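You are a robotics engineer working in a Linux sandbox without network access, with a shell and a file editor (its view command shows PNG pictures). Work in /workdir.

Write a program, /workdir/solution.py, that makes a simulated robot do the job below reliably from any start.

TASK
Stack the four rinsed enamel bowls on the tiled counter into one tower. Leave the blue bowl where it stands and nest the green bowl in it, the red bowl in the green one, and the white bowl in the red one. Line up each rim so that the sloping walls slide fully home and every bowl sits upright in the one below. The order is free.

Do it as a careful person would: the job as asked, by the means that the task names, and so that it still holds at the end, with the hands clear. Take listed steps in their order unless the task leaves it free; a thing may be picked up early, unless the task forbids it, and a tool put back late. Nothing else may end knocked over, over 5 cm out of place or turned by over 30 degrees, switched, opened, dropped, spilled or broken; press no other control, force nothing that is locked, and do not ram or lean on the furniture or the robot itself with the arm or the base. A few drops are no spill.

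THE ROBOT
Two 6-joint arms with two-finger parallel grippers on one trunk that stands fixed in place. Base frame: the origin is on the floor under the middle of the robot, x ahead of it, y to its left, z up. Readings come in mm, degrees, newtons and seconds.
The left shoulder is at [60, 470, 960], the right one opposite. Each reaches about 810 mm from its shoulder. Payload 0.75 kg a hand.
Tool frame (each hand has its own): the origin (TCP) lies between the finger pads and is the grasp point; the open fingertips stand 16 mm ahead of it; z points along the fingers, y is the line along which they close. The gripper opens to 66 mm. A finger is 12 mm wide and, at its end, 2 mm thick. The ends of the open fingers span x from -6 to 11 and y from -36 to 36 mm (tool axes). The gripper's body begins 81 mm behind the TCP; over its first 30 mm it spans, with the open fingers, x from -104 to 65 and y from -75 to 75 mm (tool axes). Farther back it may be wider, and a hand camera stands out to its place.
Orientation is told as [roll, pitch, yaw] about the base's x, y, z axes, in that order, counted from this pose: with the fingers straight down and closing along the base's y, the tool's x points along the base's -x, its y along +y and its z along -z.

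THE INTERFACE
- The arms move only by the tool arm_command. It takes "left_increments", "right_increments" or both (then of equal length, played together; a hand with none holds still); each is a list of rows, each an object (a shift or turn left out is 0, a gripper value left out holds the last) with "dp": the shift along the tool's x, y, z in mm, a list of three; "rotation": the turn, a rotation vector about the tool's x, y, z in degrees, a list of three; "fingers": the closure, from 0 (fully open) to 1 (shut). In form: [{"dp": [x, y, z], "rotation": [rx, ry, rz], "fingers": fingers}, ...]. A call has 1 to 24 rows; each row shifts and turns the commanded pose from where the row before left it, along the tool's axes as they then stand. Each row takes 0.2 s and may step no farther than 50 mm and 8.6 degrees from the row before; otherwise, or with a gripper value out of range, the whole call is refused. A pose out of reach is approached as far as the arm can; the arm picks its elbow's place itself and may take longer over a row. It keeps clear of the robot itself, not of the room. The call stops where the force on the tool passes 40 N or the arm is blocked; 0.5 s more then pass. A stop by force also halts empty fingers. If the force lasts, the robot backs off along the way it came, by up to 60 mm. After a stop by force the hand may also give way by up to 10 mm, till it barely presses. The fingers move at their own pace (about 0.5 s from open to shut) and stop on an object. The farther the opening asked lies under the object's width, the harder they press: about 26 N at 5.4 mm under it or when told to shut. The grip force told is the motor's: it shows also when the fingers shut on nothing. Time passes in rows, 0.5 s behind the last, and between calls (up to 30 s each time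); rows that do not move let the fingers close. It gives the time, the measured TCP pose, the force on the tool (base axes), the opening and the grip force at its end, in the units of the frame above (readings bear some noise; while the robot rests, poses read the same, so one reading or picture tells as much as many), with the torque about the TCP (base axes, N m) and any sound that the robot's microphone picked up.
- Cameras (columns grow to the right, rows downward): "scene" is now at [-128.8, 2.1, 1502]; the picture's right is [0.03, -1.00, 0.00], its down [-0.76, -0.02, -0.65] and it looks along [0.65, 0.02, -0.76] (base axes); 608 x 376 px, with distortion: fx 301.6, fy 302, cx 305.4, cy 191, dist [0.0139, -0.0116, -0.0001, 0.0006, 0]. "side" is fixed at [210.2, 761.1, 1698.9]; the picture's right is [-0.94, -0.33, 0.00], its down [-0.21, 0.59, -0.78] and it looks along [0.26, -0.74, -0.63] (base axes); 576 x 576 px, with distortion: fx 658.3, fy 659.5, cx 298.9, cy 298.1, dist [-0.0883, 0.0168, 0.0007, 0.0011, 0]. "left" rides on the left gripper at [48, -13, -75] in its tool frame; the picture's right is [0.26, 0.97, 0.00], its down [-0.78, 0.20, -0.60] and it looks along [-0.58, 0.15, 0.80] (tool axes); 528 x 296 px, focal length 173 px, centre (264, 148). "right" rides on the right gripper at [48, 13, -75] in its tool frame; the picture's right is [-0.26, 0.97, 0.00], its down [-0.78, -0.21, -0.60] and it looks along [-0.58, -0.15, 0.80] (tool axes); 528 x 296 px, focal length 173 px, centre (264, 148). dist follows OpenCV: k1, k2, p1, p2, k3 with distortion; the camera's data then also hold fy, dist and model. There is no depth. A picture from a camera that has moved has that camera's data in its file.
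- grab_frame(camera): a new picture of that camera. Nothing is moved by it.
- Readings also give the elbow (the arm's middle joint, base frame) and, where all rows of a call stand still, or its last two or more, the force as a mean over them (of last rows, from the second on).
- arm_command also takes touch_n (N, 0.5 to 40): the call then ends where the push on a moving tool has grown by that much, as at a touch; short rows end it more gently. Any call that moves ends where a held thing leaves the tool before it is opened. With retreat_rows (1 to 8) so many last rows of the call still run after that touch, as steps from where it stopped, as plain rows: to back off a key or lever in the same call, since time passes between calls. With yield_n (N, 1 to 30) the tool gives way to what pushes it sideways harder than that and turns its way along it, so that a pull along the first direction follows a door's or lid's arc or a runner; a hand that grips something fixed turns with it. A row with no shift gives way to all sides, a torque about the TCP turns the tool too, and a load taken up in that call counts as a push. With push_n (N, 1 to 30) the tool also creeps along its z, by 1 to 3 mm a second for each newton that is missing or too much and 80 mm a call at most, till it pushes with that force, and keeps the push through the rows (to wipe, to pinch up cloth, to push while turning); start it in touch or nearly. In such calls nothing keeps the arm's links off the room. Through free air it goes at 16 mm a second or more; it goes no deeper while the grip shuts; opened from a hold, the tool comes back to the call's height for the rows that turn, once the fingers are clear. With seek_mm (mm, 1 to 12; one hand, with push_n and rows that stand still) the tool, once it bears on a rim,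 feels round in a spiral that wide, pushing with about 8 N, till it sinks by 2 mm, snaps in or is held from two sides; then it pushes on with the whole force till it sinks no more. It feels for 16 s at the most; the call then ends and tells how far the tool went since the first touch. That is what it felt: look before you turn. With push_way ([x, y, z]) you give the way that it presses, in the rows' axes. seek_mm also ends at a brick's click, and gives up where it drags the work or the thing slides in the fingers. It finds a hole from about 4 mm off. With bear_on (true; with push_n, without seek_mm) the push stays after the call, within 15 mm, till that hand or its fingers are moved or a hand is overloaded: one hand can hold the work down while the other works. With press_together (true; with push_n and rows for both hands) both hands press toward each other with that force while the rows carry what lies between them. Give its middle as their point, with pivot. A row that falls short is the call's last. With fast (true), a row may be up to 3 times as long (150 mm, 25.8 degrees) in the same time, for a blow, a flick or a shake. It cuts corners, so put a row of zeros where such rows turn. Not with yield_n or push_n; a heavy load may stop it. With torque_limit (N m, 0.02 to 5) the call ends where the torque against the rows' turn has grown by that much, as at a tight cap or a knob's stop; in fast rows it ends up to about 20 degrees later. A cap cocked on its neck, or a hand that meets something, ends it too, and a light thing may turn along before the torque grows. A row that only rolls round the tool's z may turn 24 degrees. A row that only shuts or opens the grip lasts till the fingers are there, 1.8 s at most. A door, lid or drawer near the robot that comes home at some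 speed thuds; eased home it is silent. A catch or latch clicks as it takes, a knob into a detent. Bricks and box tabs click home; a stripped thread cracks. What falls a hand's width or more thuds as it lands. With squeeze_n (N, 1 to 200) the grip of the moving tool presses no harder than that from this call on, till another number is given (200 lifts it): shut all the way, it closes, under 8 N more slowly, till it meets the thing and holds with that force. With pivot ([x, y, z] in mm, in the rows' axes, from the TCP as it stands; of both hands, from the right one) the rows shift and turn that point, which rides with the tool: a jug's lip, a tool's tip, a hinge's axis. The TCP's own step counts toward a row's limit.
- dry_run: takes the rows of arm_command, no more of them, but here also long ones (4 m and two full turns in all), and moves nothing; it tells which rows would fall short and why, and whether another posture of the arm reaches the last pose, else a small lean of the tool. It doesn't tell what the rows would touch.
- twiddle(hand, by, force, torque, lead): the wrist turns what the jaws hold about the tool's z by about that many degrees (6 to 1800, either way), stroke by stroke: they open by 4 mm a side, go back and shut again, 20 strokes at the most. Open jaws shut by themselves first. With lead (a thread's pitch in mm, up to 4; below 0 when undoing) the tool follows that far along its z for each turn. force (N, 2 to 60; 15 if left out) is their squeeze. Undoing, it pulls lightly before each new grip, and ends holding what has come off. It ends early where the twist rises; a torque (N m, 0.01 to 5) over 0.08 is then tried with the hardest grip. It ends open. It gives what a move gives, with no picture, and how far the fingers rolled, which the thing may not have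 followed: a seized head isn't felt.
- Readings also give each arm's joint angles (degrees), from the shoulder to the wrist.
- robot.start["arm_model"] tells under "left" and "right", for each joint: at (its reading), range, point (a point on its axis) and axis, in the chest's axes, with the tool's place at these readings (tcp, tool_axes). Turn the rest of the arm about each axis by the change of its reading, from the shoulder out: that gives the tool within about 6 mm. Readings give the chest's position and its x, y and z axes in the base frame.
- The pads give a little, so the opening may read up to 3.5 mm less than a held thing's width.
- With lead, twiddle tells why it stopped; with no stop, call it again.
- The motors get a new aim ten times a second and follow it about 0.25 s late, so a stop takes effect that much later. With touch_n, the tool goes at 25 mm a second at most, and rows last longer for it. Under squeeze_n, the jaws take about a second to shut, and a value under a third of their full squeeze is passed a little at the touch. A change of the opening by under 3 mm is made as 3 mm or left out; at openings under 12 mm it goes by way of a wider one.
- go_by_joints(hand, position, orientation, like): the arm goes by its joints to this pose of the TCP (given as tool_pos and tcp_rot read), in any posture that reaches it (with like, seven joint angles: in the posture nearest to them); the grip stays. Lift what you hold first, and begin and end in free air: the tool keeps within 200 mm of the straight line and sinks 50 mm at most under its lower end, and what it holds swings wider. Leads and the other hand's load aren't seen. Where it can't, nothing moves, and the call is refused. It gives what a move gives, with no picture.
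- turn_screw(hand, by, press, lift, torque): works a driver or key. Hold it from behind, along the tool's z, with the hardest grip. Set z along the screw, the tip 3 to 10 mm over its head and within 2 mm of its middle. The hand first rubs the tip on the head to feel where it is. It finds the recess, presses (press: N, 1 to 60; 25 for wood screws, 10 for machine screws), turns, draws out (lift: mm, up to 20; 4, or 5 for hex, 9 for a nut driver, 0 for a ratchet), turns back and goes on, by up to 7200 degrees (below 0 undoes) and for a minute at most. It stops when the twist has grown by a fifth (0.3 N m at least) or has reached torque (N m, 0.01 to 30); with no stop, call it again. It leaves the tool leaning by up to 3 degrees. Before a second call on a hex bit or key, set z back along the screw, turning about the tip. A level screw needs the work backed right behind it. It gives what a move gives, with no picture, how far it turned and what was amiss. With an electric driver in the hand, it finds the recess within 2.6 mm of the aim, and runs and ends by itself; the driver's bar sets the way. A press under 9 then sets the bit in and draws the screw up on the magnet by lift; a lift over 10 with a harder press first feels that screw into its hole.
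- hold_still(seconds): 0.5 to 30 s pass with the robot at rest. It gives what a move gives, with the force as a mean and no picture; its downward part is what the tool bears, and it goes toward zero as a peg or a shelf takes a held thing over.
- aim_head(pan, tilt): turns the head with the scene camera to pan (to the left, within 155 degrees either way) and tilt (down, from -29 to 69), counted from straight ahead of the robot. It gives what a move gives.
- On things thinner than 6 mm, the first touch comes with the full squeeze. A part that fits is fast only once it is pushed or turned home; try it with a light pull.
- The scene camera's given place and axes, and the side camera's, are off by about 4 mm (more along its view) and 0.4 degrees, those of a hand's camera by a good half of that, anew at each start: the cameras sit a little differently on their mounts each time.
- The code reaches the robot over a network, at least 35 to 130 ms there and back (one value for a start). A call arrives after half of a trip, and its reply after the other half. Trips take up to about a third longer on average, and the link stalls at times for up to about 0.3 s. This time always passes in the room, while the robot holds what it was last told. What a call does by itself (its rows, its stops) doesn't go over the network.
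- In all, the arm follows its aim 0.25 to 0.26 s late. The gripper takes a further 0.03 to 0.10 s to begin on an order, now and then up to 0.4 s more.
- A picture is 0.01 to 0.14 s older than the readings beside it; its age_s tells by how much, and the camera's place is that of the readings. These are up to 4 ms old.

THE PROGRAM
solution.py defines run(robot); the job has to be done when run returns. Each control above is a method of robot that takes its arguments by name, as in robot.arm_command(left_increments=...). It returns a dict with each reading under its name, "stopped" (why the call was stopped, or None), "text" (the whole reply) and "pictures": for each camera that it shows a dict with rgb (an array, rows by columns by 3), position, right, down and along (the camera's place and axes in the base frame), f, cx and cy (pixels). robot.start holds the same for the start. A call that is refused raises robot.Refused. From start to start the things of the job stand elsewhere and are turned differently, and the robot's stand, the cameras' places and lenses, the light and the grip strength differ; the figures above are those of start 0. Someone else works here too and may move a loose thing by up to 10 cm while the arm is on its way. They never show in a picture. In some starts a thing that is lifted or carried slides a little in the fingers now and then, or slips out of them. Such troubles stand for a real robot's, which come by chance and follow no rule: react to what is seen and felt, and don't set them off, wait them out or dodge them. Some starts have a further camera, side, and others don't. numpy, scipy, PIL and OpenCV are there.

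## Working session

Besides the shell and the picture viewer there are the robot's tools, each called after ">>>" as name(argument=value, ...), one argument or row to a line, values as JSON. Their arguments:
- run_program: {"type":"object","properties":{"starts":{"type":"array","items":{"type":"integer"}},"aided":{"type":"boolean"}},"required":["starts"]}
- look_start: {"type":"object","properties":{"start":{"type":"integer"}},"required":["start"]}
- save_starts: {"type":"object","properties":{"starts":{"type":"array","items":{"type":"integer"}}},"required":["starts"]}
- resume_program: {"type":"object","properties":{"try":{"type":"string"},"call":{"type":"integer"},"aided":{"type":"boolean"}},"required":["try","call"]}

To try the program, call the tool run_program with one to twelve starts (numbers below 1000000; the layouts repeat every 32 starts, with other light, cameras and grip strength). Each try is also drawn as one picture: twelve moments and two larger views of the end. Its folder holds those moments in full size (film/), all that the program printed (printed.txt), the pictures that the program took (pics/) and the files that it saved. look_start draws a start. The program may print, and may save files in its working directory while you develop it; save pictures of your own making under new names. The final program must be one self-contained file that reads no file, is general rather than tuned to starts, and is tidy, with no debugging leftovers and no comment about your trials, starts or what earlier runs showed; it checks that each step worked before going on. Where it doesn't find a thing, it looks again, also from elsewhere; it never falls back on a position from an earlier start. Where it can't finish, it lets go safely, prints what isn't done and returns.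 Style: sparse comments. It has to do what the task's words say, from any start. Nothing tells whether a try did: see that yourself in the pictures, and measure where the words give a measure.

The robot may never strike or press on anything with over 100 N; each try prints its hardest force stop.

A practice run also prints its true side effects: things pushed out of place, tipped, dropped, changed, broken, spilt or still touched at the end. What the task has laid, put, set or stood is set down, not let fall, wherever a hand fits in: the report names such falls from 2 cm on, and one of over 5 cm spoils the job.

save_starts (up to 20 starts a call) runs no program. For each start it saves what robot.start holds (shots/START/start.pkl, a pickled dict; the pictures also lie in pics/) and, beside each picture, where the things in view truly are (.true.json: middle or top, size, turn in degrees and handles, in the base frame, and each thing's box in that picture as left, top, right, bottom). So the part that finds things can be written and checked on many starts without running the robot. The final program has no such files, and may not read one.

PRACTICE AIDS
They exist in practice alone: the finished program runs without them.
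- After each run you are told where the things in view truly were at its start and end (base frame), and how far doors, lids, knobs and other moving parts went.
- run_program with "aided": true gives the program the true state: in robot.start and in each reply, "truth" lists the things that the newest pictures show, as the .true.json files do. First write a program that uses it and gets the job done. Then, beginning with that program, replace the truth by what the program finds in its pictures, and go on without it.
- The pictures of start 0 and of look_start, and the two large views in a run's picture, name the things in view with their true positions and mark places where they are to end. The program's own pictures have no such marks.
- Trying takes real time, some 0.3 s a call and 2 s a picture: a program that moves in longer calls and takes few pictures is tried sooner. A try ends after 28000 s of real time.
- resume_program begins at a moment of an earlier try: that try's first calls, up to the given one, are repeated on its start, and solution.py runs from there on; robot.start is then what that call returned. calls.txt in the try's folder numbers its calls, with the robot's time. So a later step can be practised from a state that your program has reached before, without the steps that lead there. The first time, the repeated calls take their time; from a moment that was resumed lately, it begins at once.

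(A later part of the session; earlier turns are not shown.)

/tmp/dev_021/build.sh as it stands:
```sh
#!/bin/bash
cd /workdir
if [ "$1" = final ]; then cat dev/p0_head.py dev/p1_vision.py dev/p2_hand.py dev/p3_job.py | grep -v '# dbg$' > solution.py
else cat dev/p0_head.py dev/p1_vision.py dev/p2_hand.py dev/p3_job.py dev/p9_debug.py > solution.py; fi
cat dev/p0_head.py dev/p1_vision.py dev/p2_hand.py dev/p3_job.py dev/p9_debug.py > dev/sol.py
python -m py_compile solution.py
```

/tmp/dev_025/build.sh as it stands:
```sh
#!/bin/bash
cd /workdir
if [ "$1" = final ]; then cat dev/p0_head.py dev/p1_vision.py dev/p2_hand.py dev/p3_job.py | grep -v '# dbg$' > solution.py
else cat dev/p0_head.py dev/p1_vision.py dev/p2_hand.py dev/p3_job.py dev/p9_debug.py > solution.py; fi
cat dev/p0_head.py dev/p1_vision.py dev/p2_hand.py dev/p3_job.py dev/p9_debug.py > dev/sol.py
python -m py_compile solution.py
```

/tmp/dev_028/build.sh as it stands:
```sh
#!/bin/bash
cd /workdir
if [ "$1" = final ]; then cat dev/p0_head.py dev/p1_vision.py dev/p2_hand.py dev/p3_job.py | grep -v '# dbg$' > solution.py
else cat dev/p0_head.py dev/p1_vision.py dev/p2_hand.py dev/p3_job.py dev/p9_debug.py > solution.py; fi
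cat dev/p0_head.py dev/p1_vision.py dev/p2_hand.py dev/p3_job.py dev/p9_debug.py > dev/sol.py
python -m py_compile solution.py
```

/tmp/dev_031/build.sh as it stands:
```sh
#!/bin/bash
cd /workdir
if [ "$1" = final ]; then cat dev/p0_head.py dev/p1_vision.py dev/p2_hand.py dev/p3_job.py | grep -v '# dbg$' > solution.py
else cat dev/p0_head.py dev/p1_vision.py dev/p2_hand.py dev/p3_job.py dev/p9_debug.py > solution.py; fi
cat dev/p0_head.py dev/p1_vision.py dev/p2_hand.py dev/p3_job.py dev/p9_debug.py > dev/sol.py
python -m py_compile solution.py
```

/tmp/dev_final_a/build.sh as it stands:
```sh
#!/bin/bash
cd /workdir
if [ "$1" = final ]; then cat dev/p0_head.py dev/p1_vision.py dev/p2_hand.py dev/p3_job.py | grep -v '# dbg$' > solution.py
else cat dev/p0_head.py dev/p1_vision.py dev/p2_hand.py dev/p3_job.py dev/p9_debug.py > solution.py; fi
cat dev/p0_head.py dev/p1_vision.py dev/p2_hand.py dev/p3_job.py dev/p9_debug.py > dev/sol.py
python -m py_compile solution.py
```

>>> run_program(
  starts=[312,347,381,414,453,490,525,561,598,639,674,713],
)

```text
start 312: the program ran to its end; ended at 217 s after 159 calls; force stops 0; side effects: none; picture: runs/033_start312/film.png
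truly, at the start (base frame, mm): enamel bowl middle [523.0, -203.0, 951.0], turned 23.0 degrees; enamel bowl top [567.0, 4.0, 924.0], turned 71.0 degrees; enamel bowl middle [511.0, 293.0, 951.0], turned 145.0 degrees; enamel bowl top [521.0, -204.0, 924.0], turned 23.0 degrees; enamel bowl middle [635.0, -416.0, 951.0], turned -162.0 degrees; enamel bowl top [513.0, 292.0, 924.0], turned 145.0 degrees; enamel bowl middle [568.0, 6.0, 951.0], turned 71.0 degrees
truly, at the end (base frame, mm): enamel bowl middle [562.0, 12.0, 966.0], turned 70.0 degrees; enamel bowl top [561.0, 10.0, 924.0], turned 70.0 degrees; enamel bowl middle [560.0, 12.0, 981.0], turned 110.0 degrees; enamel bowl top [561.0, 10.0, 939.0], turned 70.0 degrees; enamel bowl middle [561.0, 8.0, 997.0], turned -90.0 degrees; enamel bowl top [561.0, 10.0, 954.0], turned 110.0 degrees; pink dish cloth middle [387.0, -734.0, 921.0], its own corners [[283.0, -636.0, 921.0], [287.0, -833.0, 921.0], [486.0, -829.0, 921.0], [481.0, -632.0, 921.0]], 100% lying open; stove oven dial middle [390.0, 658.0, 833.0], turned to 0.0 degrees (shut 0.0, open 260.0); stove front right knob middle [390.0, 814.0, 833.0], turned to 0.0 degrees (shut 0.0, open 160.0)
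truly, parts that move: stove oven dial turns from 0 (shut) to 260 (open) degrees: 0 at the start, 0 to 0 on the way, 0 at the end; stove front right knob turns from 0 (shut) to 160 (open) degrees: 0 at the start, 0 to 0 on the way, 0 at the end; left hot plate heat dial turns from 210 (shut) to 0 (open) degrees: 210 at the start, 210 to 210 on the way, 210 at the end; blender speed dial turns from 0 (shut) to 110 (open) degrees: 0 at the start, 0 to 0 on the way, 0 at the end; right hot plate heat dial turns from 210 (shut) to 0 (open) degrees: 210 at the start, 210 to 210 on the way, 210 at the end; dish cabinet right drawer slides from 0 (shut) to 312 (open) mm: 0 at the start, 0 to 0 on the way, 0 at the end; dish cabinet left drawer slides from 0 (shut) to 312 (open) mm: 0 at the start, 0 to 0 on the way, 0 at the end
All four bowls are nested.

start 347: the program ran to its end; ended at 189 s after 129 calls; force stops 0; side effects: none; picture: runs/033_start347/film.png
truly, at the start (base frame, mm): enamel bowl middle [580.0, -260.0, 951.0], turned -58.0 degrees; enamel bowl top [596.0, 6.0, 924.0], turned 33.0 degrees; enamel bowl middle [638.0, 308.0, 951.0], turned 90.0 degrees; enamel bowl top [579.0, -258.0, 924.0], turned -58.0 degrees; enamel bowl middle [537.0, -482.0, 951.0], turned -45.0 degrees; enamel bowl top [638.0, 306.0, 924.0], turned 90.0 degrees; pink dish cloth middle [387.0, -734.0, 921.0], its own corners [[283.0, -636.0, 921.0], [287.0, -833.0, 921.0], [486.0, -829.0, 921.0], [481.0, -632.0, 921.0]], 100% lying open; stove oven dial middle [390.0, 658.0, 833.0], turned to 0.0 degrees (shut 0.0, open 260.0)
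truly, at the end (base frame, mm): enamel bowl middle [599.0, 8.0, 966.0], turned -54.0 degrees; enamel bowl top [598.0, 10.0, 924.0], turned 26.0 degrees; enamel bowl middle [600.0, 11.0, 981.0], turned 26.0 degrees; enamel bowl top [598.0, 10.0, 939.0], turned -54.0 degrees; enamel bowl middle [601.0, 12.0, 998.0], turned 26.0 degrees; enamel bowl top [598.0, 10.0, 954.0], turned 26.0 degrees; pink dish cloth middle [387.0, -734.0, 921.0], its own corners [[283.0, -636.0, 921.0], [287.0, -833.0, 921.0], [486.0, -829.0, 921.0], [481.0, -632.0, 921.0]], 100% lying open; stove oven dial middle [390.0, 658.0, 833.0], turned to 0.0 degrees (shut 0.0, open 260.0)
truly, parts that move: stove oven dial turns from 0 (shut) to 260 (open) degrees: 0 at the start, 0 to 0 on the way, 0 at the end; stove front right knob turns from 0 (shut) to 160 (open) degrees: 0 at the start, 0 to 0 on the way, 0 at the end; left hot plate heat dial turns from 210 (shut) to 0 (open) degrees: 210 at the start, 210 to 210 on the way, 210 at the end; blender speed dial turns from 0 (shut) to 110 (open) degrees: 0 at the start, 0 to 0 on the way, 0 at the end; right hot plate heat dial turns from 210 (shut) to 0 (open) degrees: 210 at the start, 210 to 210 on the way, 210 at the end; dish cabinet right drawer slides from 0 (shut) to 312 (open) mm: 0 at the start, 0 to 0 on the way, 0 at the end; dish cabinet left drawer slides from 0 (shut) to 312 (open) mm: 0 at the start, 0 to 0 on the way, 0 at the end
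All four bowls are nested.

start 381: the program ran to its end; ended at 197 s after 146 calls; force stops 0; side effects: none; picture: runs/033_start381/film.png
truly, at the start (base frame, mm): enamel bowl middle [491.0, -213.0, 951.0], turned 125.0 degrees; enamel bowl top [478.0, 54.0, 924.0], turned 162.0 degrees; enamel bowl middle [584.0, 317.0, 951.0], turned 114.0 degrees; enamel bowl top [492.0, -215.0, 924.0], turned 125.0 degrees; enamel bowl middle [466.0, -444.0, 951.0], turned 156.0 degrees; enamel bowl top [585.0, 315.0, 924.0], turned 114.0 degrees; enamel bowl middle [476.0, 55.0, 951.0], turned 162.0 degrees; stove oven dial middle [340.0, 657.0, 833.0], turned to 0.0 degrees (shut 0.0, open 260.0)
truly, at the end (base frame, mm): enamel bowl middle [480.0, 63.0, 966.0], turned 158.0 degrees; enamel bowl top [482.0, 63.0, 924.0], turned 158.0 degrees; enamel bowl middle [481.0, 65.0, 982.0], turned 118.0 degrees; enamel bowl top [482.0, 63.0, 939.0], turned 158.0 degrees; enamel bowl middle [481.0, 61.0, 997.0], turned -122.0 degrees; enamel bowl top [482.0, 63.0, 955.0], turned 118.0 degrees; pink dish cloth middle [337.0, -734.0, 921.0], its own corners [[233.0, -636.0, 921.0], [237.0, -833.0, 921.0], [436.0, -829.0, 921.0], [431.0, -632.0, 921.0]], 100% lying open; stove oven dial middle [340.0, 657.0, 833.0], turned to 0.0 degrees (shut 0.0, open 260.0); stove front right knob middle [341.0, 814.0, 833.0], turned to 0.0 degrees (shut 0.0, open 160.0)
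truly, parts that move: stove oven dial turns from 0 (shut) to 260 (open) degrees: 0 at the start, 0 to 0 on the way, 0 at the end; stove front right knob turns from 0 (shut) to 160 (open) degrees: 0 at the start, 0 to 0 on the way, 0 at the end; left hot plate heat dial turns from 210 (shut) to 0 (open) degrees: 210 at the start, 210 to 210 on the way, 210 at the end; blender speed dial turns from 0 (shut) to 110 (open) degrees: 0 at the start, 0 to 0 on the way, 0 at the end; right hot plate heat dial turns from 210 (shut) to 0 (open) degrees: 210 at the start, 210 to 210 on the way, 210 at the end; dish cabinet left drawer slides from 0 (shut) to 312 (open) mm: 0 at the start, 0 to 0 on the way, 0 at the end; dish cabinet right drawer slides from 0 (shut) to 312 (open) mm: 0 at the start, 0 to 0 on the way, 0 at the end
All four bowls are nested.

start 414: the program ran to its end; ended at 176 s after 127 calls; force stops 0; side effects: none; picture: runs/033_start414/film.png
truly, at the start (base frame, mm): enamel bowl middle [395.0, -172.0, 951.0], turned 83.0 degrees; enamel bowl top [484.0, 16.0, 924.0], turned 162.0 degrees; enamel bowl middle [457.0, 263.0, 951.0], turned 39.0 degrees; enamel bowl top [395.0, -174.0, 924.0], turned 83.0 degrees; enamel bowl middle [431.0, -370.0, 951.0], turned 104.0 degrees; enamel bowl top [455.0, 262.0, 924.0], turned 39.0 degrees; enamel bowl middle [482.0, 17.0, 951.0], turned 162.0 degrees; stove oven dial middle [290.0, 657.0, 833.0], turned to 0.0 degrees (shut 0.0, open 260.0); left hot plate heat dial middle [639.0, -160.0, 959.0], turned to 210.0 degrees (shut 210.0, open 0.0)
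truly, at the end (base frame, mm): enamel bowl middle [461.0, 28.0, 966.0], turned 109.0 degrees; enamel bowl top [462.0, 26.0, 924.0], turned -171.0 degrees; enamel bowl middle [464.0, 27.0, 981.0], turned 29.0 degrees; enamel bowl top [462.0, 26.0, 939.0], turned 109.0 degrees; enamel bowl middle [460.0, 27.0, 996.0], turned 149.0 degrees; enamel bowl top [462.0, 26.0, 955.0], turned 29.0 degrees; pink dish cloth middle [287.0, -734.0, 921.0], its own corners [[183.0, -636.0, 921.0], [187.0, -833.0, 921.0], [386.0, -829.0, 921.0], [381.0, -632.0, 921.0]], 100% lying open; stove oven dial middle [290.0, 657.0, 833.0], turned to 0.0 degrees (shut 0.0, open 260.0); stove front right knob middle [291.0, 814.0, 833.0], turned to 0.0 degrees (shut 0.0, open 160.0); right hot plate heat dial middle [638.0, -380.0, 959.0], turned to 210.0 degrees (shut 210.0, open 0.0)
truly, parts that move: stove oven dial turns from 0 (shut) to 260 (open) degrees: 0 at the start, 0 to 0 on the way, 0 at the end; left hot plate heat dial turns from 210 (shut) to 0 (open) degrees: 210 at the start, 210 to 210 on the way, 210 at the end; stove front right knob turns from 0 (shut) to 160 (open) degrees: 0 at the start, 0 to 0 on the way, 0 at the end; blender speed dial turns from 0 (shut) to 110 (open) degrees: 0 at the start, 0 to 0 on the way, 0 at the end; right hot plate heat dial turns from 210 (shut) to 0 (open) degrees: 210 at the start, 210 to 210 on the way, 210 at the end; dish cabinet right drawer slides from 0 (shut) to 312 (open) mm: 0 at the start, 0 to 0 on the way, 0 at the end; dish cabinet left drawer slides from 0 (shut) to 312 (open) mm: 0 at the start, 0 to 0 on the way, 0 at the end
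All four bowls are nested.

start 453: the program ran to its end; ended at 254 s after 205 calls; force stops 0; side effects: none; picture: runs/033_start453/film.png
truly, at the start (base frame, mm): enamel bowl middle [523.0, -218.0, 951.0], turned -180.0 degrees; enamel bowl top [606.0, 30.0, 924.0], turned -83.0 degrees; enamel bowl middle [674.0, 258.0, 951.0], turned 2.0 degrees; enamel bowl top [525.0, -218.0, 924.0], turned -180.0 degrees; enamel bowl middle [543.0, -451.0, 951.0], turned -44.0 degrees; enamel bowl top [672.0, 258.0, 924.0], turned 2.0 degrees; enamel bowl middle [606.0, 28.0, 951.0], turned -83.0 degrees
truly, at the end (base frame, mm): enamel bowl middle [603.0, 43.0, 966.0], turned 159.0 degrees; enamel bowl top [605.0, 42.0, 924.0], turned -81.0 degrees; enamel bowl middle [607.0, 42.0, 981.0], turned -1.0 degrees; enamel bowl top [605.0, 42.0, 939.0], turned 159.0 degrees; enamel bowl middle [608.0, 42.0, 997.0], turned -1.0 degrees; enamel bowl top [605.0, 42.0, 954.0], turned -1.0 degrees; pink dish cloth middle [387.0, -734.0, 921.0], its own corners [[283.0, -636.0, 921.0], [287.0, -833.0, 921.0], [486.0, -829.0, 921.0], [481.0, -632.0, 921.0]], 100% lying open; stove oven dial middle [390.0, 657.0, 833.0], turned to 0.0 degrees (shut 0.0, open 260.0)
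truly, parts that move: stove oven dial turns from 0 (shut) to 260 (open) degrees: 0 at the start, 0 to 0 on the way, 0 at the end; stove front right knob turns from 0 (shut) to 160 (open) degrees: 0 at the start, 0 to 0 on the way, 0 at the end; right hot plate heat dial turns from 210 (shut) to 0 (open) degrees: 210 at the start, 210 to 210 on the way, 210 at the end; left hot plate heat dial turns from 210 (shut) to 0 (open) degrees: 210 at the start, 210 to 210 on the way, 210 at the end; dish cabinet right drawer slides from 0 (shut) to 312 (open) mm: 0 at the start, 0 to 0 on the way, 0 at the end; blender speed dial turns from 0 (shut) to 110 (open) degrees: 0 at the start, 0 to 0 on the way, 0 at the end; dish cabinet left drawer slides from 0 (shut) to 312 (open) mm: 0 at the start, 0 to 0 on the way, 0 at the end
Setback: stopped in row 3 (left hand): the held thing left the tool; the commanded pose is now the measured one.
All four bowls are nested.

start 490: the program ran to its end; ended at 209 s after 158 calls; force stops 0; side effects: none; picture: runs/033_start490/film.png
truly, at the start (base frame, mm): enamel bowl middle [512.0, -227.0, 951.0], turned -12.0 degrees; enamel bowl top [463.0, -6.0, 924.0], turned -148.0 degrees; enamel bowl middle [504.0, 229.0, 951.0], turned -121.0 degrees; enamel bowl top [510.0, -226.0, 924.0], turned -12.0 degrees; enamel bowl middle [515.0, -443.0, 951.0], turned -138.0 degrees; enamel bowl top [505.0, 231.0, 924.0], turned -121.0 degrees; pink dish cloth middle [287.0, -734.0, 921.0], its own corners [[183.0, -636.0, 921.0], [187.0, -833.0, 921.0], [386.0, -829.0, 921.0], [381.0, -632.0, 921.0]], 100% lying open; stove oven dial middle [290.0, 657.0, 833.0], turned to 0.0 degrees (shut 0.0, open 260.0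)
truly, at the end (base frame, mm): enamel bowl middle [467.0, -6.0, 966.0], turned 14.0 degrees; enamel bowl top [465.0, -6.0, 924.0], turned -146.0 degrees; enamel bowl middle [463.0, -7.0, 981.0], turned -146.0 degrees; enamel bowl top [465.0, -6.0, 939.0], turned 14.0 degrees; enamel bowl middle [466.0, -8.0, 997.0], turned -66.0 degrees; enamel bowl top [465.0, -6.0, 955.0], turned -146.0 degrees; pink dish cloth middle [287.0, -734.0, 921.0], its own corners [[183.0, -636.0, 921.0], [187.0, -833.0, 921.0], [386.0, -829.0, 921.0], [381.0, -632.0, 921.0]], 100% lying open; stove oven dial middle [290.0, 657.0, 833.0], turned to 0.0 degrees (shut 0.0, open 260.0); stove front right knob middle [291.0, 814.0, 833.0], turned to 0.0 degrees (shut 0.0, open 160.0); right hot plate heat dial middle [638.0, -380.0, 959.0], turned to 210.0 degrees (shut 210.0, open 0.0)
truly, parts that move: stove oven dial turns from 0 (shut) to 260 (open) degrees: 0 at the start, 0 to 0 on the way, 0 at the end; right hot plate heat dial turns from 210 (shut) to 0 (open) degrees: 210 at the start, 210 to 210 on the way, 210 at the end; stove front right knob turns from 0 (shut) to 160 (open) degrees: 0 at the start, 0 to 0 on the way, 0 at the end; left hot plate heat dial turns from 210 (shut) to 0 (open) degrees: 210 at the start, 210 to 210 on the way, 210 at the end; blender speed dial turns from 0 (shut) to 110 (open) degrees: 0 at the start, 0 to 0 on the way, 0 at the end; dish cabinet right drawer slides from 0 (shut) to 312 (open) mm: 0 at the start, 0 to 0 on the way, 0 at the end; dish cabinet left drawer slides from 0 (shut) to 312 (open) mm: 0 at the start, 0 to 0 on the way, 0 at the end
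Setback: the red bowl slid in the fingers.
Setback: the red bowl slid in the fingers.
All four bowls are nested.

start 525: the program ran to its end; ended at 373 s after 281 calls; force stops 0; side effects: none; picture: runs/033_start525/film.png
truly, at the start (base frame, mm): enamel bowl middle [516.0, -195.0, 951.0], turned -97.0 degrees; enamel bowl middle [604.0, 331.0, 951.0], turned -57.0 degrees; enamel bowl top [516.0, -193.0, 924.0], turned -97.0 degrees; enamel bowl middle [541.0, -495.0, 951.0], turned -32.0 degrees; enamel bowl middle [633.0, 85.0, 951.0], turned -10.0 degrees
truly, at the end (base frame, mm): enamel bowl middle [621.0, 88.0, 966.0], turned -79.0 degrees; enamel bowl top [621.0, 90.0, 924.0], turned 1.0 degrees; enamel bowl middle [621.0, 88.0, 981.0], turned -79.0 degrees; enamel bowl top [621.0, 90.0, 939.0], turned -79.0 degrees; enamel bowl middle [623.0, 89.0, 996.0], turned -39.0 degrees; enamel bowl top [621.0, 90.0, 954.0], turned -79.0 degrees; pink dish cloth middle [387.0, -734.0, 921.0], its own corners [[283.0, -636.0, 921.0], [287.0, -833.0, 921.0], [486.0, -829.0, 921.0], [481.0, -632.0, 921.0]], 100% lying open; stove oven dial middle [390.0, 657.0, 833.0], turned to 0.0 degrees (shut 0.0, open 260.0)
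truly, parts that move: stove oven dial turns from 0 (shut) to 260 (open) degrees: 0 at the start, 0 to 0 on the way, 0 at the end; stove front right knob turns from 0 (shut) to 160 (open) degrees: 0 at the start, 0 to 0 on the way, 0 at the end; left hot plate heat dial turns from 210 (shut) to 0 (open) degrees: 210 at the start, 210 to 210 on the way, 210 at the end; right hot plate heat dial turns from 210 (shut) to 0 (open) degrees: 210 at the start, 210 to 210 on the way, 210 at the end; dish cabinet right drawer slides from 0 (shut) to 312 (open) mm: 0 at the start, 0 to 0 on the way, 0 at the end; blender speed dial turns from 0 (shut) to 110 (open) degrees: 0 at the start, 0 to 0 on the way, 0 at the end; dish cabinet left drawer slides from 0 (shut) to 312 (open) mm: 0 at the start, 0 to 0 on the way, 0 at the end
Setback: the red bowl slid in the fingers.
Setback: stopped in row 3 (left hand): the held thing left the tool; the commanded pose is now the measured one.
Setback: stopped in row 1 (left hand): the held thing left the tool; the commanded pose is now the measured one.
Setback: stopped in row 3 (left hand): the held thing left the tool; the commanded pose is now the measured one.
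Setback: stopped in row 3 (left hand): the held thing left the tool; the commanded pose is now the measured one.
Setback: the white bowl slid in the fingers.
All four bowls are nested.

start 561: the program ran to its end; ended at 213 s after 157 calls; force stops 0; side effects: none; picture: runs/033_start561/film.png
truly, at the start (base frame, mm): enamel bowl middle [522.0, -200.0, 951.0], turned 32.0 degrees; enamel bowl top [641.0, 76.0, 924.0], turned -87.0 degrees; enamel bowl middle [604.0, 309.0, 951.0], turned 112.0 degrees; enamel bowl top [520.0, -201.0, 924.0], turned 32.0 degrees; enamel bowl middle [540.0, -433.0, 951.0], turned 17.0 degrees; enamel bowl top [605.0, 307.0, 924.0], turned 112.0 degrees; stove oven dial middle [390.0, 658.0, 833.0], turned to 0.0 degrees (shut 0.0, open 260.0)
truly, at the end (base frame, mm): enamel bowl middle [643.0, 86.0, 966.0], turned 79.0 degrees; enamel bowl top [643.0, 83.0, 924.0], turned -81.0 degrees; enamel bowl middle [644.0, 85.0, 982.0], turned 78.0 degrees; enamel bowl top [643.0, 83.0, 939.0], turned 79.0 degrees; enamel bowl middle [645.0, 85.0, 998.0], turned 38.0 degrees; enamel bowl top [644.0, 83.0, 956.0], turned 78.0 degrees; pink dish cloth middle [387.0, -734.0, 921.0], its own corners [[283.0, -636.0, 921.0], [287.0, -833.0, 921.0], [486.0, -829.0, 921.0], [481.0, -632.0, 921.0]], 100% lying open; stove oven dial middle [390.0, 658.0, 833.0], turned to 0.0 degrees (shut 0.0, open 260.0); stove front right knob middle [390.0, 814.0, 833.0], turned to 0.0 degrees (shut 0.0, open 160.0)
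truly, parts that move: stove oven dial turns from 0 (shut) to 260 (open) degrees: 0 at the start, 0 to 0 on the way, 0 at the end; stove front right knob turns from 0 (shut) to 160 (open) degrees: 0 at the start, 0 to 0 on the way, 0 at the end; left hot plate heat dial turns from 210 (shut) to 0 (open) degrees: 210 at the start, 210 to 210 on the way, 210 at the end; right hot plate heat dial turns from 210 (shut) to 0 (open) degrees: 210 at the start, 210 to 210 on the way, 210 at the end; dish cabinet right drawer slides from 0 (shut) to 312 (open) mm: 0 at the start, 0 to 0 on the way, 0 at the end; blender speed dial turns from 0 (shut) to 110 (open) degrees: 0 at the start, 0 to 0 on the way, 0 at the end; dish cabinet left drawer slides from 0 (shut) to 312 (open) mm: 0 at the start, 0 to 0 on the way, 0 at the end
All four bowls are nested.

start 598: the program ran to its end; ended at 225 s after 186 calls; force stops 0; side effects: none; picture: runs/033_start598/film.png
truly, at the start (base frame, mm): enamel bowl middle [581.0, -191.0, 951.0], turned -20.0 degrees; enamel bowl top [657.0, 60.0, 924.0], turned -55.0 degrees; enamel bowl middle [584.0, 343.0, 951.0], turned -105.0 degrees; enamel bowl top [579.0, -190.0, 924.0], turned -20.0 degrees; enamel bowl middle [653.0, -404.0, 951.0], turned -87.0 degrees; enamel bowl top [585.0, 345.0, 924.0], turned -105.0 degrees; pink dish cloth middle [437.0, -734.0, 921.0], its own corners [[333.0, -636.0, 921.0], [337.0, -833.0, 921.0], [536.0, -829.0, 921.0], [531.0, -632.0, 921.0]], 100% lying open; enamel bowl middle [658.0, 58.0, 951.0], turned -55.0 degrees
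truly, at the end (base frame, mm): enamel bowl middle [656.0, 72.0, 966.0], turned -47.0 degrees; enamel bowl top [654.0, 74.0, 924.0], turned -47.0 degrees; enamel bowl middle [652.0, 74.0, 981.0], turned -167.0 degrees; enamel bowl top [654.0, 74.0, 939.0], turned -47.0 degrees; enamel bowl middle [655.0, 72.0, 996.0], turned -87.0 degrees; enamel bowl top [654.0, 74.0, 954.0], turned -167.0 degrees; pink dish cloth middle [437.0, -734.0, 921.0], its own corners [[333.0, -636.0, 921.0], [337.0, -833.0, 921.0], [536.0, -829.0, 921.0], [531.0, -632.0, 921.0]], 100% lying open; stove oven dial middle [440.0, 657.0, 833.0], turned to 0.0 degrees (shut 0.0, open 260.0); stove front right knob middle [441.0, 814.0, 833.0], turned to 0.0 degrees (shut 0.0, open 160.0)
truly, parts that move: stove oven dial turns from 0 (shut) to 260 (open) degrees: 0 at the start, 0 to 0 on the way, 0 at the end; stove front right knob turns from 0 (shut) to 160 (open) degrees: 0 at the start, 0 to 0 on the way, 0 at the end; left hot plate heat dial turns from 210 (shut) to 0 (open) degrees: 210 at the start, 210 to 210 on the way, 210 at the end; right hot plate heat dial turns from 210 (shut) to 0 (open) degrees: 210 at the start, 210 to 210 on the way, 210 at the end; dish cabinet right drawer slides from 0 (shut) to 312 (open) mm: 0 at the start, 0 to 0 on the way, 0 at the end; blender speed dial turns from 0 (shut) to 110 (open) degrees: 0 at the start, 0 to 0 on the way, 0 at the end; dish cabinet left drawer slides from 0 (shut) to 312 (open) mm: 0 at the start, 0 to 0 on the way, 0 at the end
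All four bowls are nested.

start 639: the program ran to its end; ended at 159 s after 118 calls; force stops 0; side effects: none; picture: runs/033_start639/film.png
truly, at the start (base frame, mm): enamel bowl middle [539.0, -204.0, 951.0], turned 122.0 degrees; enamel bowl top [565.0, 10.0, 924.0], turned 148.0 degrees; enamel bowl middle [568.0, 245.0, 951.0], turned -2.0 degrees; enamel bowl top [540.0, -206.0, 924.0], turned 122.0 degrees; enamel bowl middle [455.0, -427.0, 951.0], turned 178.0 degrees; enamel bowl top [566.0, 245.0, 924.0], turned -2.0 degrees; stove oven dial middle [340.0, 658.0, 833.0], turned to 0.0 degrees (shut 0.0, open 260.0); enamel bowl middle [563.0, 11.0, 951.0], turned 148.0 degrees; left hot plate heat dial middle [689.0, -160.0, 959.0], turned to 210.0 degrees (shut 210.0, open 0.0)
truly, at the end (base frame, mm): enamel bowl middle [556.0, 10.0, 966.0], turned 150.0 degrees; enamel bowl top [558.0, 9.0, 924.0], turned 150.0 degrees; enamel bowl middle [560.0, 7.0, 981.0], turned -50.0 degrees; enamel bowl top [558.0, 9.0, 939.0], turned 150.0 degrees; enamel bowl middle [557.0, 8.0, 998.0], turned -130.0 degrees; enamel bowl top [558.0, 9.0, 954.0], turned -50.0 degrees; pink dish cloth middle [337.0, -734.0, 921.0], its own corners [[233.0, -636.0, 921.0], [237.0, -833.0, 921.0], [436.0, -829.0, 921.0], [431.0, -632.0, 921.0]], 100% lying open; stove oven dial middle [340.0, 658.0, 833.0], turned to 0.0 degrees (shut 0.0, open 260.0)
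truly, parts that move: stove oven dial turns from 0 (shut) to 260 (open) degrees: 0 at the start, 0 to 0 on the way, 0 at the end; left hot plate heat dial turns from 210 (shut) to 0 (open) degrees: 210 at the start, 210 to 210 on the way, 210 at the end; stove front right knob turns from 0 (shut) to 160 (open) degrees: 0 at the start, 0 to 0 on the way, 0 at the end; blender speed dial turns from 0 (shut) to 110 (open) degrees: 0 at the start, 0 to 0 on the way, 0 at the end; right hot plate heat dial turns from 210 (shut) to 0 (open) degrees: 210 at the start, 210 to 210 on the way, 210 at the end; dish cabinet right drawer slides from 0 (shut) to 312 (open) mm: 0 at the start, 0 to 0 on the way, 0 at the end; dish cabinet left drawer slides from 0 (shut) to 312 (open) mm: 0 at the start, 0 to 0 on the way, 0 at the end
All four bowls are nested.

start 674: the program ran to its end; ended at 328 s after 258 calls; force stops 0; side effects: none; picture: runs/033_start674/film.png
truly, at the start (base frame, mm): enamel bowl middle [543.0, -241.0, 951.0], turned 128.0 degrees; enamel bowl top [617.0, 25.0, 924.0], turned -6.0 degrees; enamel bowl middle [508.0, 230.0, 951.0], turned -153.0 degrees; enamel bowl top [544.0, -243.0, 924.0], turned 128.0 degrees; enamel bowl middle [529.0, -478.0, 951.0], turned 11.0 degrees; enamel bowl top [510.0, 231.0, 924.0], turned -153.0 degrees; enamel bowl middle [619.0, 25.0, 951.0], turned -6.0 degrees
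truly, at the end (base frame, mm): enamel bowl middle [619.0, 22.0, 966.0], turned 66.0 degrees; enamel bowl top [618.0, 20.0, 924.0], turned -14.0 degrees; enamel bowl middle [616.0, 21.0, 981.0], turned 146.0 degrees; enamel bowl top [618.0, 20.0, 939.0], turned 66.0 degrees; enamel bowl middle [620.0, 21.0, 996.0], turned 26.0 degrees; enamel bowl top [618.0, 20.0, 954.0], turned 146.0 degrees; pink dish cloth middle [387.0, -734.0, 921.0], its own corners [[283.0, -636.0, 921.0], [287.0, -833.0, 921.0], [486.0, -829.0, 921.0], [481.0, -632.0, 921.0]], 100% lying open; stove oven dial middle [390.0, 657.0, 833.0], turned to 0.0 degrees (shut 0.0, open 260.0); stove front right knob middle [391.0, 814.0, 833.0], turned to 0.0 degrees (shut 0.0, open 160.0)
truly, parts that move: stove oven dial turns from 0 (shut) to 260 (open) degrees: 0 at the start, 0 to 0 on the way, 0 at the end; stove front right knob turns from 0 (shut) to 160 (open) degrees: 0 at the start, 0 to 0 on the way, 0 at the end; right hot plate heat dial turns from 210 (shut) to 0 (open) degrees: 210 at the start, 210 to 210 on the way, 210 at the end; left hot plate heat dial turns from 210 (shut) to 0 (open) degrees: 210 at the start, 210 to 210 on the way, 210 at the end; dish cabinet right drawer slides from 0 (shut) to 312 (open) mm: 0 at the start, 0 to 0 on the way, 0 at the end; blender speed dial turns from 0 (shut) to 110 (open) degrees: 0 at the start, 0 to 0 on the way, 0 at the end; dish cabinet left drawer slides from 0 (shut) to 312 (open) mm: 0 at the start, 0 to 0 on the way, 0 at the end
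Setback: the green bowl was moved.
All four bowls are nested.

start 713: the program ran to its end; ended at 180 s after 128 calls; force stops 0; side effects: none; picture: runs/033_start713/film.png
truly, at the start (base frame, mm): enamel bowl middle [454.0, -244.0, 951.0], turned 52.0 degrees; enamel bowl top [560.0, -40.0, 924.0], turned -80.0 degrees; enamel bowl middle [461.0, 225.0, 951.0], turned 60.0 degrees; enamel bowl top [453.0, -246.0, 924.0], turned 52.0 degrees; enamel bowl middle [512.0, -478.0, 951.0], turned -25.0 degrees; enamel bowl top [460.0, 223.0, 924.0], turned 60.0 degrees; enamel bowl middle [560.0, -42.0, 951.0], turned -80.0 degrees; stove oven dial middle [340.0, 658.0, 833.0], turned to 0.0 degrees (shut 0.0, open 260.0)
truly, at the end (base frame, mm): enamel bowl middle [553.0, -38.0, 966.0], turned 89.0 degrees; enamel bowl top [553.0, -40.0, 924.0], turned -71.0 degrees; enamel bowl middle [556.0, -40.0, 981.0], turned 9.0 degrees; enamel bowl top [553.0, -40.0, 939.0], turned 89.0 degrees; enamel bowl middle [556.0, -39.0, 997.0], turned 9.0 degrees; enamel bowl top [553.0, -40.0, 954.0], turned 9.0 degrees; pink dish cloth middle [337.0, -734.0, 921.0], its own corners [[233.0, -636.0, 921.0], [237.0, -833.0, 921.0], [436.0, -829.0, 921.0], [431.0, -632.0, 921.0]], 100% lying open; stove oven dial middle [340.0, 658.0, 833.0], turned to 0.0 degrees (shut 0.0, open 260.0)
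truly, parts that move: stove oven dial turns from 0 (shut) to 260 (open) degrees: 0 at the start, 0 to 0 on the way, 0 at the end; stove front right knob turns from 0 (shut) to 160 (open) degrees: 0 at the start, 0 to 0 on the way, 0 at the end; left hot plate heat dial turns from 210 (shut) to 0 (open) degrees: 210 at the start, 210 to 210 on the way, 210 at the end; right hot plate heat dial turns from 210 (shut) to 0 (open) degrees: 210 at the start, 210 to 210 on the way, 210 at the end; blender speed dial turns from 0 (shut) to 110 (open) degrees: 0 at the start, 0 to 0 on the way, 0 at the end; dish cabinet right drawer slides from 0 (shut) to 312 (open) mm: 0 at the start, 0 to 0 on the way, 0 at the end; dish cabinet left drawer slides from 0 (shut) to 312 (open) mm: 0 at the start, 0 to 0 on the way, 0 at the end
All four bowls are nested.
```

View /workdir/runs/033_start674/film.png

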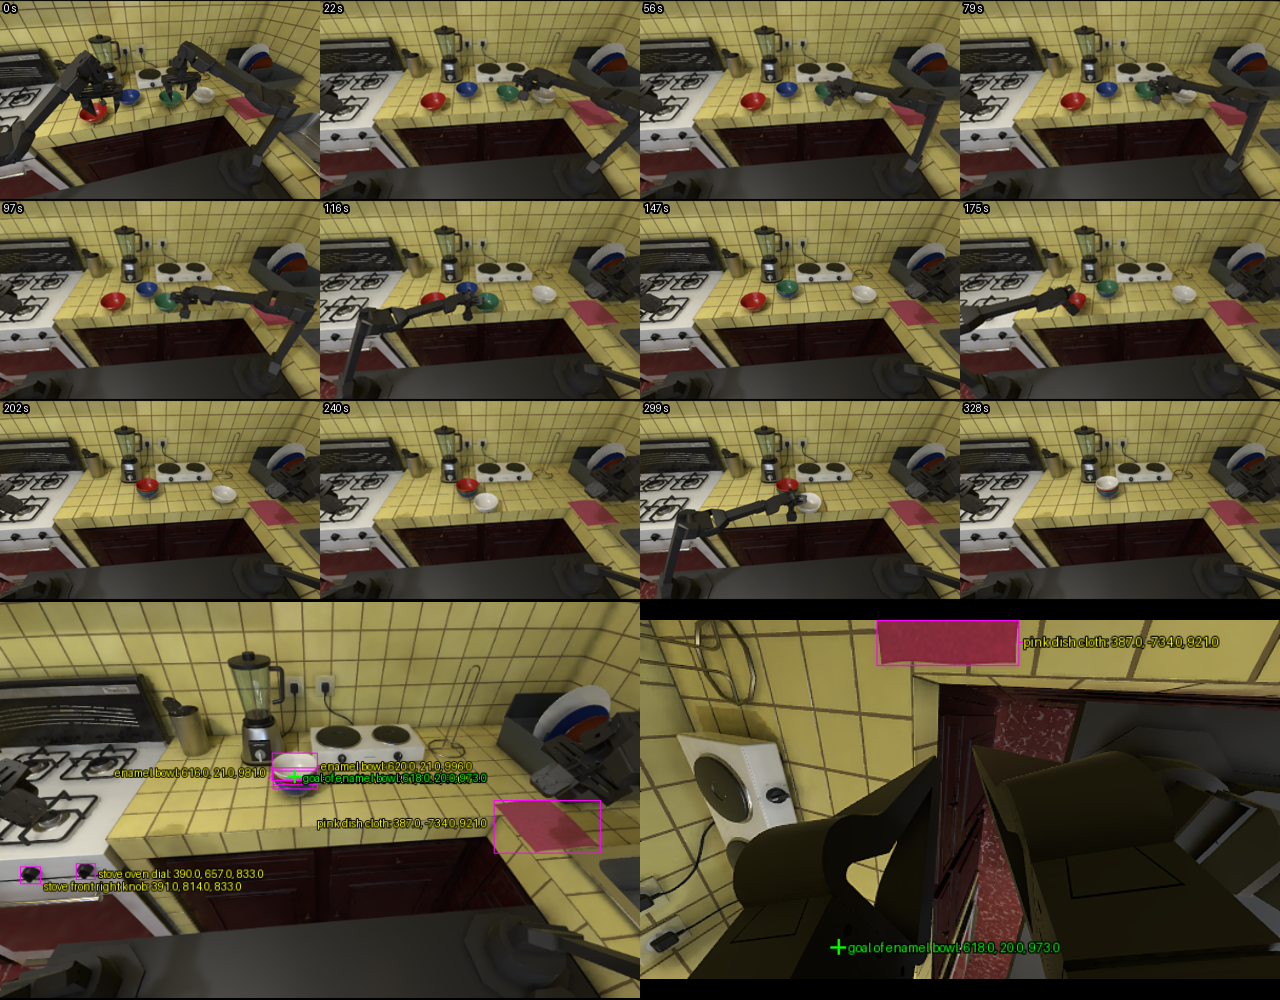

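```bash
cd /workdir && head -60 runs/033_start674/calls.txt | tr '\n' ';'; echo; ls runs/033_start674/pics | grep png | head -40 | tr '\n' ' '; echo; head -75 runs/033_start414/calls.txt | tr '\n' ';'
```

```text
1 4.0 s arm_command;2 8.2 s arm_command;3 9.4 s aim_head;4 9.5 s grab_frame;5 11.4 s arm_command;6 14.3 s arm_command;7 14.4 s grab_frame;8 16.3 s arm_command;9 16.4 s grab_frame;10 17.5 s arm_command;11 18.9 s arm_command;12 20.6 s arm_command;13 22.2 s arm_command;14 23.8 s arm_command;15 23.9 s grab_frame;16 25.9 s arm_command;17 25.9 s grab_frame;18 27.1 s arm_command;19 28.3 s arm_command;20 29.9 s arm_command;21 31.5 s arm_command;22 33.4 s arm_command;23 33.5 s grab_frame;24 35.4 s arm_command;25 35.5 s grab_frame;26 36.6 s arm_command;27 37.8 s arm_command;28 39.9 s arm_command;29 41.5 s arm_command;30 43.1 s arm_command;31 43.2 s grab_frame;32 45.2 s arm_command;33 45.3 s grab_frame;34 46.4 s arm_command;35 47.6 s arm_command;36 49.2 s arm_command;37 50.8 s arm_command;38 52.8 s arm_command;39 52.9 s grab_frame;40 54.7 s arm_command;41 54.8 s grab_frame;42 55.9 s arm_command;43 57.1 s arm_command;44 58.7 s arm_command;45 60.4 s arm_command;46 62.0 s arm_command;47 62.2 s grab_frame;48 65.8 s arm_command;49 66.8 s aim_head;50 67.0 s grab_frame;51 68.8 s arm_command;52 71.9 s arm_command;53 72.0 s grab_frame;54 74.0 s arm_command;55 74.1 s grab_frame;56 75.4 s arm_command;57 76.8 s arm_command;58 78.7 s arm_command;59 80.3 s arm_command;60 81.9 s arm_command;
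000_left.png 000_right.png 000_scene.png 000_side.png 005_scene.png 008_right.png 011_right.png 018_right.png 020_right.png 028_right.png 030_right.png 037_right.png 040_right.png 047_right.png 049_right.png 057_right.png 060_scene.png 063_right.png 066_right.png 073_right.png 076_right.png 080_right.png 081_scene.png 083_right.png 084_scene.png 095_scene.png 097_left.png 101_left.png 103_left.png 110_left.png 113_left.png 117_left.png 118_scene.png 120_left.png 122_left.png 123_scene.png 127_left.png 135_scene.png 137_left.png 141_scene.png 
1 4.0 s arm_command;2 8.0 s arm_command;3 9.1 s aim_head;4 9.2 s grab_frame;5 13.2 s arm_command;6 13.3 s grab_frame;7 14.8 s arm_command;8 17.0 s arm_command;9 17.1 s grab_frame;10 19.2 s arm_command;11 19.3 s grab_frame;12 20.3 s arm_command;13 21.5 s arm_command;14 22.5 s arm_command;15 22.5 s grab_frame;16 23.0 s grab_frame;17 24.0 s arm_command;18 24.1 s grab_frame;19 26.4 s arm_command;20 26.5 s grab_frame;21 26.9 s grab_frame;22 29.0 s arm_command;23 30.1 s arm_command;24 33.5 s arm_command;25 33.6 s grab_frame;26 35.7 s arm_command;27 36.9 s arm_command;28 40.3 s arm_command;29 40.3 s grab_frame;30 41.4 s arm_command;31 42.6 s arm_command;32 44.1 s arm_command;33 47.8 s arm_command;34 48.9 s aim_head;35 48.9 s grab_frame;36 52.9 s arm_command;37 52.9 s grab_frame;38 57.0 s arm_command;39 58.1 s aim_head;40 58.1 s grab_frame;41 61.9 s arm_command;42 61.9 s grab_frame;43 63.5 s arm_command;44 66.0 s arm_command;45 66.0 s grab_frame;46 68.0 s arm_command;47 68.0 s grab_frame;48 69.2 s arm_command;49 70.0 s arm_command;50 71.7 s arm_command;51 72.5 s arm_command;52 73.7 s arm_command;53 74.8 s arm_command;54 74.9 s grab_frame;55 75.4 s grab_frame;56 76.6 s arm_command;57 76.6 s grab_frame;58 78.2 s arm_command;59 78.3 s grab_frame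;60 80.5 s arm_command;61 80.6 s grab_frame;62 81.1 s grab_frame;63 82.9 s arm_command;64 84.1 s arm_command;65 87.5 s arm_command;66 87.6 s grab_frame;67 90.4 s arm_command;68 90.4 s grab_frame;69 91.8 s arm_command;70 93.0 s arm_command;71 96.4 s arm_command;72 96.4 s grab_frame;73 98.8 s arm_command;74 98.8 s grab_frame;75 100.2 s arm_command;
```

```bash
cd /workdir && cmp solution.py /tmp/final_a.py && dev/build.sh && grep -n "DBG_SLIPS =" solution.py
```

```text
952:DBG_LEDGE = False; DBG_SLIPS = 0; SLIP = {'n': {}, 'arm': None, 'reset': False}
```

>>> run_program(
  starts=[414,674],
  aided=true,
)

```text
start 414: the program ran to its end; ended at 179 s after 133 calls; force stops 0; side effects: none; picture: runs/034_start414/film.png
truly, at the start (base frame, mm): enamel bowl middle [395.0, -172.0, 951.0], turned 83.0 degrees; enamel bowl top [484.0, 16.0, 924.0], turned 162.0 degrees; enamel bowl middle [457.0, 263.0, 951.0], turned 39.0 degrees; enamel bowl top [395.0, -174.0, 924.0], turned 83.0 degrees; enamel bowl middle [431.0, -370.0, 951.0], turned 104.0 degrees; enamel bowl top [455.0, 262.0, 924.0], turned 39.0 degrees; enamel bowl middle [482.0, 17.0, 951.0], turned 162.0 degrees; stove oven dial middle [290.0, 657.0, 833.0], turned to 0.0 degrees (shut 0.0, open 260.0); left hot plate heat dial middle [639.0, -160.0, 959.0], turned to 210.0 degrees (shut 210.0, open 0.0)
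truly, at the end (base frame, mm): enamel bowl middle [464.0, 27.0, 966.0], turned 78.0 degrees; enamel bowl top [463.0, 25.0, 924.0], turned 158.0 degrees; enamel bowl middle [465.0, 27.0, 981.0], turned 38.0 degrees; enamel bowl top [463.0, 25.0, 939.0], turned 78.0 degrees; enamel bowl middle [461.0, 26.0, 997.0], turned 158.0 degrees; enamel bowl top [463.0, 26.0, 955.0], turned 38.0 degrees; pink dish cloth middle [287.0, -734.0, 921.0], its own corners [[183.0, -636.0, 921.0], [187.0, -833.0, 921.0], [386.0, -829.0, 921.0], [381.0, -632.0, 921.0]], 100% lying open; stove oven dial middle [290.0, 657.0, 833.0], turned to 0.0 degrees (shut 0.0, open 260.0); stove front right knob middle [291.0, 814.0, 833.0], turned to 0.0 degrees (shut 0.0, open 160.0); right hot plate heat dial middle [638.0, -380.0, 959.0], turned to 210.0 degrees (shut 210.0, open 0.0)
truly, parts that move: stove oven dial turns from 0 (shut) to 260 (open) degrees: 0 at the start, 0 to 0 on the way, 0 at the end; left hot plate heat dial turns from 210 (shut) to 0 (open) degrees: 210 at the start, 210 to 210 on the way, 210 at the end; stove front right knob turns from 0 (shut) to 160 (open) degrees: 0 at the start, 0 to 0 on the way, 0 at the end; blender speed dial turns from 0 (shut) to 110 (open) degrees: 0 at the start, 0 to 0 on the way, 0 at the end; right hot plate heat dial turns from 210 (shut) to 0 (open) degrees: 210 at the start, 210 to 210 on the way, 210 at the end; dish cabinet right drawer slides from 0 (shut) to 312 (open) mm: 0 at the start, 0 to 0 on the way, 0 at the end; dish cabinet left drawer slides from 0 (shut) to 312 (open) mm: 0 at the start, 0 to 0 on the way, 0 at the end
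Setback: the green bowl slid in the fingers.
All four bowls are nested.

start 674: the program ran to its end; ended at 279 s after 211 calls; force stops 0; side effects: none; picture: runs/034_start674/film.png
truly, at the start (base frame, mm): enamel bowl middle [543.0, -241.0, 951.0], turned 128.0 degrees; enamel bowl top [617.0, 25.0, 924.0], turned -6.0 degrees; enamel bowl middle [508.0, 230.0, 951.0], turned -153.0 degrees; enamel bowl top [544.0, -243.0, 924.0], turned 128.0 degrees; enamel bowl middle [529.0, -478.0, 951.0], turned 11.0 degrees; enamel bowl top [510.0, 231.0, 924.0], turned -153.0 degrees; enamel bowl middle [619.0, 25.0, 951.0], turned -6.0 degrees
truly, at the end (base frame, mm): enamel bowl middle [606.0, 51.0, 966.0], turned 104.0 degrees; enamel bowl top [607.0, 48.0, 924.0], turned -16.0 degrees; enamel bowl middle [605.0, 50.0, 981.0], turned 144.0 degrees; enamel bowl top [607.0, 48.0, 939.0], turned 104.0 degrees; enamel bowl middle [609.0, 49.0, 996.0], turned 24.0 degrees; enamel bowl top [607.0, 48.0, 954.0], turned 144.0 degrees; pink dish cloth middle [387.0, -734.0, 921.0], its own corners [[283.0, -636.0, 921.0], [287.0, -833.0, 921.0], [486.0, -829.0, 921.0], [481.0, -632.0, 921.0]], 100% lying open; stove oven dial middle [390.0, 657.0, 833.0], turned to 0.0 degrees (shut 0.0, open 260.0); stove front right knob middle [391.0, 814.0, 833.0], turned to 0.0 degrees (shut 0.0, open 160.0)
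truly, parts that move: stove oven dial turns from 0 (shut) to 260 (open) degrees: 0 at the start, 0 to 0 on the way, 0 at the end; stove front right knob turns from 0 (shut) to 160 (open) degrees: 0 at the start, 0 to 0 on the way, 0 at the end; right hot plate heat dial turns from 210 (shut) to 0 (open) degrees: 210 at the start, 210 to 210 on the way, 210 at the end; left hot plate heat dial turns from 210 (shut) to 0 (open) degrees: 210 at the start, 210 to 210 on the way, 210 at the end; dish cabinet right drawer slides from 0 (shut) to 312 (open) mm: 0 at the start, 0 to 0 on the way, 0 at the end; blender speed dial turns from 0 (shut) to 110 (open) degrees: 0 at the start, 0 to 0 on the way, 0 at the end; dish cabinet left drawer slides from 0 (shut) to 312 (open) mm: 0 at the start, 0 to 0 on the way, 0 at the end
All four bowls are nested.
```

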